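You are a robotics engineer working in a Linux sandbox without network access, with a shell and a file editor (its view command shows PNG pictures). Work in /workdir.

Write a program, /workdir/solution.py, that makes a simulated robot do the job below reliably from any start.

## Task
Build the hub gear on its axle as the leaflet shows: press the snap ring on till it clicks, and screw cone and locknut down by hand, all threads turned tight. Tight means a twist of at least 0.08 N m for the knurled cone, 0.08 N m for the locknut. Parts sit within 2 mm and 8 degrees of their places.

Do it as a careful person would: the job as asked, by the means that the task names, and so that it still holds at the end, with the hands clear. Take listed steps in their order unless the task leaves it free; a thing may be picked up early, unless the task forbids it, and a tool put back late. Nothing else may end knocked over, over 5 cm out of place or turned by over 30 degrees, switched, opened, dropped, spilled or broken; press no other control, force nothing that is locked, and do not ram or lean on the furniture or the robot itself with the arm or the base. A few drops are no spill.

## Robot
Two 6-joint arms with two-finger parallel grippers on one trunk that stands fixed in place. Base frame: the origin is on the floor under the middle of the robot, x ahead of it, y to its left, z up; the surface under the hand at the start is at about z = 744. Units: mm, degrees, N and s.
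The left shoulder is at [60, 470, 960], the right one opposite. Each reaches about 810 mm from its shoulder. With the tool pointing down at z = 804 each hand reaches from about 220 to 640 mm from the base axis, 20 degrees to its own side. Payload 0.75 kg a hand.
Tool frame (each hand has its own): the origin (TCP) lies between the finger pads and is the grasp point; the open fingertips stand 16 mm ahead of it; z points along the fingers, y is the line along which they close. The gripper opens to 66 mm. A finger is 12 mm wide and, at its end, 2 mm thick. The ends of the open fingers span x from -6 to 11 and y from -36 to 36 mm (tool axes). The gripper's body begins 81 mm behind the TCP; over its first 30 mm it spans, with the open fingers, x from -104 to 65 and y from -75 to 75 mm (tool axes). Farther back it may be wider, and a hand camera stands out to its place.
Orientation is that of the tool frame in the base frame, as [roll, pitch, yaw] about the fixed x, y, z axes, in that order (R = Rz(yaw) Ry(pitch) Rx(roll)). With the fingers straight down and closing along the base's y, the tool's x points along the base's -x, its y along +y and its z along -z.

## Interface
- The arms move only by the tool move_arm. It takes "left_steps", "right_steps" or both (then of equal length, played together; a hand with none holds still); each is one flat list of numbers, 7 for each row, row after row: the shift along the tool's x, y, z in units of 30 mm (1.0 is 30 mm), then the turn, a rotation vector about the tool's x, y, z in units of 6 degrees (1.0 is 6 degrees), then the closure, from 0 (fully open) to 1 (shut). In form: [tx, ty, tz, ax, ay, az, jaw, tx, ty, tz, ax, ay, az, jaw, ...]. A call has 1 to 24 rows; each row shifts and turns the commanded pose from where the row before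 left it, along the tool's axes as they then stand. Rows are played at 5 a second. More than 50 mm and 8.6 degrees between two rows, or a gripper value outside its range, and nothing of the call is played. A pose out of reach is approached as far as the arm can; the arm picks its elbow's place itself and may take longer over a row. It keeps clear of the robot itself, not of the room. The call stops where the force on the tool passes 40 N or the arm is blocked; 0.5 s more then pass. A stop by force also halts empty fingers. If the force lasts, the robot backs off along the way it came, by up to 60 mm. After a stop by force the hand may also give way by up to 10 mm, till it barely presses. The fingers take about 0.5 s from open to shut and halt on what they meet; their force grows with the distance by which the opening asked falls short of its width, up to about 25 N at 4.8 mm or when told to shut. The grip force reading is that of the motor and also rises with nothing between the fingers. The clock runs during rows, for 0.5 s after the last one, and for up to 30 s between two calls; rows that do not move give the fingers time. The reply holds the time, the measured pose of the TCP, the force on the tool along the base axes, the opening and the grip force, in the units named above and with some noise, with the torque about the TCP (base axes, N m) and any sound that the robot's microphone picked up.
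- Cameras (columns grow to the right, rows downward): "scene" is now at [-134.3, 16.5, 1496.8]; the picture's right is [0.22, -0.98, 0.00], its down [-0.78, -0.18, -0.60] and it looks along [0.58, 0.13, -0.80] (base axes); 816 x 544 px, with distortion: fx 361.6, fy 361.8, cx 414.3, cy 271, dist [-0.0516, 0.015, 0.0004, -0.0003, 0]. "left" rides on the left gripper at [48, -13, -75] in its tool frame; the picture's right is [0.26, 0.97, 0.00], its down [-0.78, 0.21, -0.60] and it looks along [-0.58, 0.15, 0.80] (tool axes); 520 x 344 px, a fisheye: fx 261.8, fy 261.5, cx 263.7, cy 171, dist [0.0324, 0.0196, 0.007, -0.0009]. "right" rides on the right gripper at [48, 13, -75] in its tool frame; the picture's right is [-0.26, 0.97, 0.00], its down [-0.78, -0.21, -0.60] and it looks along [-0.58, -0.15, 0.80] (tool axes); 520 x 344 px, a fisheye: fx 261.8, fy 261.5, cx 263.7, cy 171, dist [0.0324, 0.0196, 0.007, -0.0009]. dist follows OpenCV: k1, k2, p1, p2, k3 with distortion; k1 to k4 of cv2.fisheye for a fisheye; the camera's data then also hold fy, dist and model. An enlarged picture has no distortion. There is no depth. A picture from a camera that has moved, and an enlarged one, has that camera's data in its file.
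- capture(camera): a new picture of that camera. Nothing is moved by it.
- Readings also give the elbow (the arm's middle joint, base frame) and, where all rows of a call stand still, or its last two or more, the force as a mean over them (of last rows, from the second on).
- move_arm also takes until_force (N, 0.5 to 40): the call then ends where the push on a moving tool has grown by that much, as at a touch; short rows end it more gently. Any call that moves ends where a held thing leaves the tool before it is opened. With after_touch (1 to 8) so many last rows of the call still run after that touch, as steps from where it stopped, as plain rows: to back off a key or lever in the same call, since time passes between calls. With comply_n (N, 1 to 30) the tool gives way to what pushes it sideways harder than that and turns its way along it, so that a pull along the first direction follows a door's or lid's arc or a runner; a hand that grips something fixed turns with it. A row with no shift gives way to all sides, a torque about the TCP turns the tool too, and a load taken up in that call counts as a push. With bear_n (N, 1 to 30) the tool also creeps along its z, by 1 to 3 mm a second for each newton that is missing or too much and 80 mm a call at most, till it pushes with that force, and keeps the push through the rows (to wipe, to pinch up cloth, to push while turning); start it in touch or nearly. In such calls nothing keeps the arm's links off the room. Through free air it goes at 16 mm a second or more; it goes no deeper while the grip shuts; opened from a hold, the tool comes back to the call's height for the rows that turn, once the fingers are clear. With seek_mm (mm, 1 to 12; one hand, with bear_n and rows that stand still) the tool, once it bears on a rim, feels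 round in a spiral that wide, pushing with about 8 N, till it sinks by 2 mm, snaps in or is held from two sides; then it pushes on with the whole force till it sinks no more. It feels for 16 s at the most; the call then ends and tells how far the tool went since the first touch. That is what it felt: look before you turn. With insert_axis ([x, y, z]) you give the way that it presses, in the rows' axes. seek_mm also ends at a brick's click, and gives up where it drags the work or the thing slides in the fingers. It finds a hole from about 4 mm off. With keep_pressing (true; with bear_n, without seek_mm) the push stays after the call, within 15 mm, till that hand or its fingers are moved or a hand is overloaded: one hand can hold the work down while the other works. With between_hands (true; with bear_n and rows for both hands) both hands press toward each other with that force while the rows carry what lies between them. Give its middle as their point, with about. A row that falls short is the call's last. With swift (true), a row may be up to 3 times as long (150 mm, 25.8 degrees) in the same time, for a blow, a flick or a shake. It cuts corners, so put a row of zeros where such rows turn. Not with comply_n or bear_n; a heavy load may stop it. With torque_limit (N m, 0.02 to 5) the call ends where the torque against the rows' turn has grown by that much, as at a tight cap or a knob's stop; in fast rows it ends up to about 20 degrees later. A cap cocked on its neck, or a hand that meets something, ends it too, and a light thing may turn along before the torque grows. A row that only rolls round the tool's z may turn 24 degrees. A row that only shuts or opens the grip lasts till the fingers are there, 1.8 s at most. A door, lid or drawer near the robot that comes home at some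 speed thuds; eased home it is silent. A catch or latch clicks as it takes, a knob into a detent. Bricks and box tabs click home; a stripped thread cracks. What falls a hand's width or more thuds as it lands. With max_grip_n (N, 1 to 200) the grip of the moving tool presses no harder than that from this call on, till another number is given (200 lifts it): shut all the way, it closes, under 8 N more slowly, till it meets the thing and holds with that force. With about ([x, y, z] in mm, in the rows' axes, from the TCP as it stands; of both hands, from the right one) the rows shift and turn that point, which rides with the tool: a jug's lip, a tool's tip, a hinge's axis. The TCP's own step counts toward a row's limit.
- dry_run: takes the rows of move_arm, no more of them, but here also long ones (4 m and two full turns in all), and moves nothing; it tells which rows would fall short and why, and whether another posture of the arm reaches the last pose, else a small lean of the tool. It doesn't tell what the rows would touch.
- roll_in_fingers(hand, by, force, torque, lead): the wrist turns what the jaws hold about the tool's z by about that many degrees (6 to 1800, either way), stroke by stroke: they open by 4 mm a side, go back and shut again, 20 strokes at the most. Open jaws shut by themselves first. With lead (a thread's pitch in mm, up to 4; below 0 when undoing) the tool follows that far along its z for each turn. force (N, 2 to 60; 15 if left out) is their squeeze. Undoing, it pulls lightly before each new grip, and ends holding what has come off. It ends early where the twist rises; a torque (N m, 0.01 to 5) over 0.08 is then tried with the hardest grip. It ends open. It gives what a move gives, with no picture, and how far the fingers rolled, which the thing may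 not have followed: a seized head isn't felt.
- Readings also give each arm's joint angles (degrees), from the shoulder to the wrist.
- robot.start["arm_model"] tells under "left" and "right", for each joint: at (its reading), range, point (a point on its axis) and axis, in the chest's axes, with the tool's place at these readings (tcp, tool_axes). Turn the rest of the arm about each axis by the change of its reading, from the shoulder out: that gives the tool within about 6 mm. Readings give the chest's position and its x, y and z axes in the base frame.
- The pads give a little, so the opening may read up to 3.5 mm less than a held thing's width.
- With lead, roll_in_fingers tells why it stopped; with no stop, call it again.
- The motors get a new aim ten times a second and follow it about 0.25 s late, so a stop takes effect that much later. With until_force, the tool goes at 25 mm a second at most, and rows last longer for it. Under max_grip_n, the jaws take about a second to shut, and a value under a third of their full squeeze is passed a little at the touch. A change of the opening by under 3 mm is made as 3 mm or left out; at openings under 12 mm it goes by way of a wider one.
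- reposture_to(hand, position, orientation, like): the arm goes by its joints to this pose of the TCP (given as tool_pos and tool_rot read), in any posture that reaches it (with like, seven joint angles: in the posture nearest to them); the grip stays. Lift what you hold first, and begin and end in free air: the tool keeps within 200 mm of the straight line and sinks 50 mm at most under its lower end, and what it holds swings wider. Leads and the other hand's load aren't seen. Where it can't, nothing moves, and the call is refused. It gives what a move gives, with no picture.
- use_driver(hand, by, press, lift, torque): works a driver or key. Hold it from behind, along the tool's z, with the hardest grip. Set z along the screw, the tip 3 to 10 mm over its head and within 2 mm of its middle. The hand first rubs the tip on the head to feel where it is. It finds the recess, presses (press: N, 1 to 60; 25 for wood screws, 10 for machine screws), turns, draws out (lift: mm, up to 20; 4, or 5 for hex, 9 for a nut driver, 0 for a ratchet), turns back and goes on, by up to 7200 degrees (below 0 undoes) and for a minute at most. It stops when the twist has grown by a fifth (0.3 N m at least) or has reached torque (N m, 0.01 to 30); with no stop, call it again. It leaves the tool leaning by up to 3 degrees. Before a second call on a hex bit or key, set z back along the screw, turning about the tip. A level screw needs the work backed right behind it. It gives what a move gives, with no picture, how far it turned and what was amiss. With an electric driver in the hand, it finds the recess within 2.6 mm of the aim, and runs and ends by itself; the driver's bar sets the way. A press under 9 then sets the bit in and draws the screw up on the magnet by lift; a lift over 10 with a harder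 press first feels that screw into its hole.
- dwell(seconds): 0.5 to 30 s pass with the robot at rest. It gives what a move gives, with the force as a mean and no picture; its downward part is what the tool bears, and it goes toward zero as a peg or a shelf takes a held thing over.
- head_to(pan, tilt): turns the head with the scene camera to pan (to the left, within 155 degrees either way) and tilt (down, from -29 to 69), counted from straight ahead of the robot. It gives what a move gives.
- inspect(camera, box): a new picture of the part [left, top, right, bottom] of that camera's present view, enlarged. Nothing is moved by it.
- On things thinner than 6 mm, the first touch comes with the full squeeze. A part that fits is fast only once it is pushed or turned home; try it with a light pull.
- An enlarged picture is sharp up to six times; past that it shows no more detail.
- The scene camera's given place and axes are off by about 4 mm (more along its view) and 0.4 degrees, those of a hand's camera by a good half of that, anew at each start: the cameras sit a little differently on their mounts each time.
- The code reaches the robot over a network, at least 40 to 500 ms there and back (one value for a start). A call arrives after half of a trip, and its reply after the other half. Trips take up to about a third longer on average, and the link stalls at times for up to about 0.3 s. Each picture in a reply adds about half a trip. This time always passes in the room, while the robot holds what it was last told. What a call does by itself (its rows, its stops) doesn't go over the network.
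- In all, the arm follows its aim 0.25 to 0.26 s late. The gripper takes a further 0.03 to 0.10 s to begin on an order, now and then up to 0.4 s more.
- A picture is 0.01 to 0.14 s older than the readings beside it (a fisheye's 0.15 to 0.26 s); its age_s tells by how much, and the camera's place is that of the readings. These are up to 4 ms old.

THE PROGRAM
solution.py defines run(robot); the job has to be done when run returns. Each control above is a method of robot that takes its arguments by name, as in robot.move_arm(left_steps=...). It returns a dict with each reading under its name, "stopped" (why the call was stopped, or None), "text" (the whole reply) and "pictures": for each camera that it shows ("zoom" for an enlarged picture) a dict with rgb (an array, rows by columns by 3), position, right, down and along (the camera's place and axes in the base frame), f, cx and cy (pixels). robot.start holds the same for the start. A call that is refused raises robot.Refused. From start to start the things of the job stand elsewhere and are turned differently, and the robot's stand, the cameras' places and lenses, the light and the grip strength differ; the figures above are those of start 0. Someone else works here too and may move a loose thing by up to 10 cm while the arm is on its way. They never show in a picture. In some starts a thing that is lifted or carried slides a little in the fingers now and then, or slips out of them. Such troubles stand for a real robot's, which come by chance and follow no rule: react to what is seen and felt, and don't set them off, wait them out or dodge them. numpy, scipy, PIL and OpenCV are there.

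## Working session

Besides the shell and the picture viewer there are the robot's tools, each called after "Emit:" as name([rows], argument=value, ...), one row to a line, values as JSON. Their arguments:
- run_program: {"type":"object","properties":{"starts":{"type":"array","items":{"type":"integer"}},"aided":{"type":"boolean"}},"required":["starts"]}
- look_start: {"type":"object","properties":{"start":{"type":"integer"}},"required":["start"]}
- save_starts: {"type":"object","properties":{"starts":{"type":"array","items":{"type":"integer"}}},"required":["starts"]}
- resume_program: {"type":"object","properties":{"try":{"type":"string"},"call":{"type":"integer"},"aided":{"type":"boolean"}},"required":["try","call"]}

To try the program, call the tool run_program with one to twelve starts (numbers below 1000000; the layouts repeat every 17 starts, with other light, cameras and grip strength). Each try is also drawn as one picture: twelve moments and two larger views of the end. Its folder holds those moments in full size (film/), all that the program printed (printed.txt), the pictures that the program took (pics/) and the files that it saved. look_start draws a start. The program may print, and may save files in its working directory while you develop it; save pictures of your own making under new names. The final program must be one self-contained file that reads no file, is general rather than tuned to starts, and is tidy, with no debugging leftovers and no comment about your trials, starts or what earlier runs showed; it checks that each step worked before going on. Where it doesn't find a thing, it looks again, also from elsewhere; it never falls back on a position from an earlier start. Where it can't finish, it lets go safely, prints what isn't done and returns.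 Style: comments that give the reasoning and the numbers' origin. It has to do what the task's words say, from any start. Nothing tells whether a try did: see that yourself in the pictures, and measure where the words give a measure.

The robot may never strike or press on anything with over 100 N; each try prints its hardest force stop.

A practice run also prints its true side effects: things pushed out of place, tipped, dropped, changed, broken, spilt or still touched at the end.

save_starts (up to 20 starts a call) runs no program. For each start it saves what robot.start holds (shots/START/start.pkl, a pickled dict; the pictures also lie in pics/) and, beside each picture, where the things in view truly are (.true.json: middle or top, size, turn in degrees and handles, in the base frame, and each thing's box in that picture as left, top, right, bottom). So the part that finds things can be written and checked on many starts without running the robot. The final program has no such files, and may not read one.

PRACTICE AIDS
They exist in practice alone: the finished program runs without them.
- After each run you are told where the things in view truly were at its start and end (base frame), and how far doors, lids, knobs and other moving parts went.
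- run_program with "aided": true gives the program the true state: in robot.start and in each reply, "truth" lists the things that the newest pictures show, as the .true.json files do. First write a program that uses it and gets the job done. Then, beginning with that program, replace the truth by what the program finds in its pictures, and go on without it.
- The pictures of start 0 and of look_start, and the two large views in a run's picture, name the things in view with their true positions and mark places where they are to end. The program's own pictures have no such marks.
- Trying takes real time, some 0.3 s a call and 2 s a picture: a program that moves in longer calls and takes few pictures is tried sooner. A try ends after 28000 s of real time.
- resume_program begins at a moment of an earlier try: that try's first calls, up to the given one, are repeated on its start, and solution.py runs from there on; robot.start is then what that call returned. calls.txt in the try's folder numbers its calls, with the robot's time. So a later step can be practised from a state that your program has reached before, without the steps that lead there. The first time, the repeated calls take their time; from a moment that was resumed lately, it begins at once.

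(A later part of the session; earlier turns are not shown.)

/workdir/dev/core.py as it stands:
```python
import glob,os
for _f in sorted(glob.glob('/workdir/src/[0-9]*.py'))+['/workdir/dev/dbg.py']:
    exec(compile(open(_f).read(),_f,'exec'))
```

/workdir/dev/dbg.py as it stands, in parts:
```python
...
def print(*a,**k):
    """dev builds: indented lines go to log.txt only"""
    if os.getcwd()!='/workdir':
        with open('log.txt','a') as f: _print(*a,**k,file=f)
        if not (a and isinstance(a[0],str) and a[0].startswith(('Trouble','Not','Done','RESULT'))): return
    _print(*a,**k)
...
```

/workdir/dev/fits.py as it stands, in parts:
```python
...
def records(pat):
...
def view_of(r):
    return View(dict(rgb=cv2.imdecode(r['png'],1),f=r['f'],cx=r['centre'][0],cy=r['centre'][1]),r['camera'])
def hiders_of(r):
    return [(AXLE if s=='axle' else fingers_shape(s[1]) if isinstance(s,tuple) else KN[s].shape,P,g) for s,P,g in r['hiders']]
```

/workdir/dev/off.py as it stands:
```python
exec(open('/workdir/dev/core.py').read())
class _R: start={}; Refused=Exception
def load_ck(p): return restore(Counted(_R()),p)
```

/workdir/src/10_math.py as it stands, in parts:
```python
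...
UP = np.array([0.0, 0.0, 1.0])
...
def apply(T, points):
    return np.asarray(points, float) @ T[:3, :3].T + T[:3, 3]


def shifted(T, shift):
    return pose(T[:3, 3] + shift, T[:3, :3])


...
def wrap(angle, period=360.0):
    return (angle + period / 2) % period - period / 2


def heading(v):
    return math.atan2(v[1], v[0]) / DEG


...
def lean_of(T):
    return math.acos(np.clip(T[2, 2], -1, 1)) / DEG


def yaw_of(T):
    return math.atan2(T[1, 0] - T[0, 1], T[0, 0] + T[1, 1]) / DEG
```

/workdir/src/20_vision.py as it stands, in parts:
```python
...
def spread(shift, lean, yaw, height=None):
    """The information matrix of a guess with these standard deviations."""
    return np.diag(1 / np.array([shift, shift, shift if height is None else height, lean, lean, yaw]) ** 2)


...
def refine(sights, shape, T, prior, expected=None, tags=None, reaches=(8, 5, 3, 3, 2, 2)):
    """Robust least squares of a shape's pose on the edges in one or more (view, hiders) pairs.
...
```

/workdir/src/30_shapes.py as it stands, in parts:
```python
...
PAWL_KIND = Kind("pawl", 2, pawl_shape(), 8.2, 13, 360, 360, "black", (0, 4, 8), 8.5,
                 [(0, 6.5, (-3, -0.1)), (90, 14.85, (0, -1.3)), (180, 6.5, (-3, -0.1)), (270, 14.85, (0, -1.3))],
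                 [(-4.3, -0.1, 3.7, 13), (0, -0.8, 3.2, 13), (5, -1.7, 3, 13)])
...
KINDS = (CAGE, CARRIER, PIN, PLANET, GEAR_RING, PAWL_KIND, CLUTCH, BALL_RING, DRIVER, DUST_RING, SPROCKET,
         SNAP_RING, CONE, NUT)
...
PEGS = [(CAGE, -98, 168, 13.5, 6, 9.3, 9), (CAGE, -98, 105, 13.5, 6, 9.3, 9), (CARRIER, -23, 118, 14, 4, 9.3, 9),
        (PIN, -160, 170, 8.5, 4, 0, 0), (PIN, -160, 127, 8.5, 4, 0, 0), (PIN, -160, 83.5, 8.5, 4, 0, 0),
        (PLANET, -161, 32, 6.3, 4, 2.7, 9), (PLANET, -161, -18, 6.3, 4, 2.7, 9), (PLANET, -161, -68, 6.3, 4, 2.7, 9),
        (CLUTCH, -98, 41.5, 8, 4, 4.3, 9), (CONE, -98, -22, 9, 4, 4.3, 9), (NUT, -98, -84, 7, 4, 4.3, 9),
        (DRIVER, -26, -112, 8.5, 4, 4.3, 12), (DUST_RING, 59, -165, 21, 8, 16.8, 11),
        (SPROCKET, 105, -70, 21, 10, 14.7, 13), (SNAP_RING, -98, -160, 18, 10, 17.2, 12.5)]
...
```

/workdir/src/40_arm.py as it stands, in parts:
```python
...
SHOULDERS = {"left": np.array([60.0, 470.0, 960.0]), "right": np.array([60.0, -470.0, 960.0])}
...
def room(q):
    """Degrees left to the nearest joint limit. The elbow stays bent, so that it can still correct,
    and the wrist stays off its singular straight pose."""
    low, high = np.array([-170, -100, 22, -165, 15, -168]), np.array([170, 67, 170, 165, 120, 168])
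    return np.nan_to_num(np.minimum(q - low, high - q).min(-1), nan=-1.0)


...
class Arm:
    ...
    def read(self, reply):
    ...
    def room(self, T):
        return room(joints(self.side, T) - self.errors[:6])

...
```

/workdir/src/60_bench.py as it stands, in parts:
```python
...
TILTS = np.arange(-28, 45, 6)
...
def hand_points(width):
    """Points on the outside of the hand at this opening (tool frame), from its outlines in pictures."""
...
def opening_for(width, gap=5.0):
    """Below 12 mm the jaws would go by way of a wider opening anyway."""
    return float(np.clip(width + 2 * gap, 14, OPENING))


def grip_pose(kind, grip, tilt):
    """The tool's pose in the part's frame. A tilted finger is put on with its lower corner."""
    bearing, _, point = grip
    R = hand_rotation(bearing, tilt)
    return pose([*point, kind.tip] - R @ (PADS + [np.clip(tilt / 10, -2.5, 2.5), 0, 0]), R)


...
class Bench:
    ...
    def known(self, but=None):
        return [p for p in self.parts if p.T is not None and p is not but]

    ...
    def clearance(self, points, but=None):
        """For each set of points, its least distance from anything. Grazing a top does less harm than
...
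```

```bash
cd /workdir; cat > dev/mv.py <<'E'
exec(open('/workdir/dev/fits.py').read())
import collections,sys
REFIT='refit' in sys.argv
G=collections.defaultdict(list)
for r in records('046_*'):
    G[r['kind'],r['run']].append(r)
for k in KINDS:
    rows=[]
    for (kn,run),rs in G.items():
        if kn!=k.name or len(rs)<4: continue
        Ts=[r['T'] for r in rs]
        if REFIT:
            Ts=[refine([(view_of(r),hiders_of(r))],k.shape,r['T'],spread(3,3,6,3),reaches=(4,3,2,2)).T for r in rs]
        c=np.array([r['camera'][:3,3] for r in rs]); p=np.array([apply(T,[0,0,k.height]) for T in Ts])
        # p_true = c + s (p-c)
        A=np.vstack([np.hstack([np.eye(3),-(pi-ci)[:,None]]) for pi,ci in zip(p,c)]); b=c.ravel()
        W=np.tile([1,1,0.6],len(rs))
        x=np.linalg.lstsq(A*W[:,None],b*W,rcond=None)[0]; res=(A@x-b)
        seat=[0]+[q[4] for q in PEGS if q[0] is k][:1]
        z=x[2]-k.height-rs[0]['truez']; z0=min(seat,key=lambda o:abs(o-z))
        raw=(p[0,2]-k.height-rs[0]['truez']-z0)
        rows.append((100*(x[3]-1),z-z0,raw,res.std(),lean_of(Ts[0])))
    R=np.array(rows)
    if len(R): print(f'{k.name:19s} scale% {R[:,0].mean():+.2f}',R[:,0].round(1),f'z after {R[:,1].mean():+.2f}',R[:,1].round(1),f'raw {R[:,2].mean():+.2f} res {R[:,3].mean():.2f}')
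E
python3 dev/mv.py
```

```text
ball cage           scale% -0.02 [-0.3  0.3 -0.3  0.2] z after -1.57 [-1.3 -2.  -0.8 -2.2] raw -1.66 res 0.19
planet carrier      scale% -0.38 [-0.4 -0.3 -0.4 -0.4 -0.5] z after -1.13 [-1.5 -1.4 -0.8 -0.6 -1.3] raw -1.58 res 0.14
planet pin          scale% +0.72 [1.2 0.2 0.8 0.8 0.6] z after -1.15 [-1.6 -0.7 -1.  -1.5 -0.9] raw -0.49 res 0.16
planet gear         scale% +1.13 [1.7 0.5 1.2] z after -1.43 [-2.2 -0.4 -1.7] raw -0.21 res 0.16
gear ring           scale% +0.20 [ 0.2  0.3  0.3 -0.   0.3] z after -1.05 [-1.5 -1.4 -0.8 -0.2 -1.4] raw -0.76 res 0.11
pawl                scale% +1.07 [0.9 0.7 1.5 1.2] z after -2.23 [-1.8 -2.4 -3.  -1.8] raw -1.28 res 0.27
bronze clutch       scale% +0.31 [0.3 0.4 0.2 0.5 0.2] z after -0.57 [-0.8 -1.1 -0.7  0.7 -1. ] raw -0.26 res 0.14
ball ring           scale% +0.10 [ 0.3  0.1 -0. ] z after -0.33 [-0.3 -0.3 -0.4] raw -0.20 res 0.16
sprocket driver     scale% +0.26 [0.1 0.3 0.5 0.2 0.1] z after -0.92 [-1.2 -0.1 -1.7 -1.  -0.6] raw -0.73 res 0.14
dust ring           scale% -0.17 [ 0.  -0.1 -0.5 -0.1 -0.1] z after -1.38 [-1.6 -1.8 -1.1 -1.9 -0.4] raw -1.56 res 0.20
three-lug sprocket  scale% +1.49 [1.1 1.5 1.7 1.5 1.6] z after -0.76 [-0.6 -0.7 -1.1 -1.3 -0.1] raw +0.81 res 0.16
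snap ring           scale% -0.16 [-0.1 -0.3  0.3 -0.5 -0.3] z after -0.21 [-0.1 -0.3 -1.1  0.2  0.2] raw -0.37 res 0.15
knurled cone        scale% +0.52 [0.5 0.7 0.7 0.6 0.2] z after -0.79 [-1.  -1.3 -1.8  0.9 -0.6] raw -0.17 res 0.17
locknut             scale% +0.55 [0.8 0.7 0.3 0.5] z after -0.58 [-0.7 -1.8 -0.7  0.9] raw -0.02 res 0.15
```

```bash
cd /workdir; ls runs/045_start37/ck; tail -32 runs/045_start37/log.txt | cut -c1-140 | head -24; cat > /tmp/p1.py <<'E'
exec(open('/workdir/dev/off.py').read())
job=load_ck('/workdir/runs/045_start37/ck/10.pkl')
b=job.bench
for p in b.known():
    if not p.built: print(p.kind.name,p.T[:3,3].round(),round(yaw_of(p.T)),round(lean_of(p.T)))
part=[p for p in b.known() if p.kind is PAWL_KIND and not p.built][0]
kind=part.kind
for grip in kind.grips:
    row=[]
    for tilt in TILTS:
        T=part.T@grip_pose(kind,grip,tilt)
        r=max(min(a.room(T),a.room(shifted(T,40*UP))) for a in job.arms)
        c=b.clearance(apply(T,hand_points(opening_for(grip[1])))[None],part)[0]
        row.append(f'{r:3.0f}/{c:3.0f}')
    print(grip[0],round(wrap(grip[0]+yaw_of(part.T))),*row)
print(heading(part.T[:3,3]-SHOULDERS['right']))
E
python3 /tmp/p1.py; grep -n -A8 "pick snap" runs/045_start31/log.txt | cut -c1-200 | head; grep "snap" runs/045_start31/log.txt | tail -14 | cut -c1-150; ls runs/045_start31/dbg | tail -4
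```

```text
00.pkl
01.pkl
02.pkl
03.pkl
04.pkl
05.pkl
06.pkl
07.pkl
08.pkl
09.pkl
10.pkl
   found ball cage 0.99 [-98.27 167.8    5.94] 17 1
   found pawl 1.12 [26.72 56.5  -0.  ] -155 0
   missing []
  choose pawl direct inf pick inf seat 2.8
Trouble: no hand can take the pawl to its place. Looking at the bench again.
   found knurled cone 1.23 [-74.96  -7.97   0.06] 0 0
   found snap ring 1.22 [ -96.47 -159.96    9.94] 0 0
   found dust ring 1.18 [  59.52 -164.24    7.86] 0 0
   found locknut 1.17 [ -76.95 -100.15    0.02] 34 0
   found three-lug sprocket 1.14 [105.22 -69.36  10.27] -90 1
   found bronze clutch 1.05 [-83.04  56.42  -0.01] 79 0
   found sprocket driver 1.03 [-22.03 -90.38   0.03] 66 0
   found ball ring 1.03 [105.37  16.36  -0.09] 0 0
   found ball cage 0.99 [-98.27 167.78   5.94] 17 1
   found pawl 1.13 [26.7 56.5  0. ] -155 0
   missing []
  choose pawl direct inf pick inf seat 2.8
Trouble: no hand can take the pawl to its place. Looking at the bench again.
   found knurled cone 1.23 [-74.99  -7.95   0.06] 0 0
   found snap ring 1.22 [ -96.45 -159.98    9.93] 0 0
   found locknut 1.18 [ -76.94 -100.15    0.02] 34 1
   found dust ring 1.18 [  59.5  -164.24    7.86] 0 0
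   found three-lug sprocket 1.14 [105.19 -69.37  10.27] -90 1
   found bronze clutch 1.04 [-84.48  56.46   1.76] 77 0
ball cage [439.  35. 750.] 17 1
pawl [562. -78. 744.] -155 0
bronze clutch [452. -77. 746.] 79 0
ball ring [ 641. -119.  744.] 0 0
sprocket driver [ 513. -224.  744.] 65 0
dust ring [ 593. -299.  752.] 0 0
three-lug sprocket [ 640. -204.  755.] -90 1
snap ring [ 438. -293.  754.] 0 0
knurled cone [ 461. -141.  744.] 0 0
locknut [ 458. -233.  744.] 35 1
0 -155   5/-20   1/-17  -1/-12  -1/ -5  -1/ -0  -1/  4  -1/  8  -1/ 11  -1/ 12  -1/ 15  -1/ 15  -1/ 15  -1/ 14
90 -65  -1/-18  -1/-18  -1/-13  -1/-11  -1/ -8  -1/ -4  -1/ -0  -1/  4  -1/  9  -1/  9  -1/  9  -1/  9  -1/  9
180 25  -1/ 15  -1/ 12  -1/ 13  -1/ 10  -1/  7  -1/  2  -1/ -3  -0/ -9   7/-16  11/-19  14/-22   6/-24  -1/-24
270 115  -1/  9  -1/  9  -1/  7  -1/  3  -1/ -1  -1/ -6  -1/ -9  -1/-12  -1/-17  -1/-18  -1/-18  -1/-18  -1/-18
37.995320131639716
360:  pick snap ring left cost 7.2 b 294 tilt 26 turn 0 lift 1.5
361-    approach [-0.4  0.5 -0.1] [-0.8  0.4 -1.6] [ 0.2 -0.2  0.6] [0.  0.2 0.1] elbow 65 [0.17 0.14 1.  ]
362-    shut: miss [0.19 0.06 0.08]
363-    shut: width 39.8 of 40.6
364-    held snap ring score 0.68 w 39.8 [-0.06 -0.05  0.59  0.75  1.72 -0.66]
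365-STOPPED stopped in row 5 (left hand): the held thing left the tool; the commanded pose is now the measured one time_s: 1007.4
366-left_tool_pos: [336.1, -87.1, 876.9]
367-left_tool_rot: [-177.9, 24.2, 116.1]
368-left_ft_force: [0.2, 0.7, -2.4]
Trouble: the snap ring is not where it was. Looking at the bench again.
   found snap ring 0.93 [ -99.13 -169.57   -0.06] 0 0
  choose snap ring direct inf pick inf seat 2.5
Trouble: no hand can take the snap ring to its place. Looking at the bench again.
   found snap ring 0.95 [ -95.67 -167.72   -0.02] 0 0
  choose snap ring direct inf pick inf seat 2.5
Trouble: no hand can take the snap ring to its place. Looking at the bench again.
   found snap ring 0.96 [ -95.61 -167.7    -0.02] 0 0
  choose snap ring direct inf pick inf seat 2.5
Trouble: no hand can take the snap ring to its place. Looking at the bench again.
   found snap ring 0.96 [ -95.58 -167.68   -0.02] 0 0
  choose snap ring direct inf pick inf seat 2.5
Trouble: no hand can take the snap ring to its place. Looking at the bench again.
Not done: the snap ring could not be fitted, so this and all later steps of the leaflet are left.
136_far-snap-ring.jpg
137_search.jpg
138_search.jpg
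139_search.jpg
```

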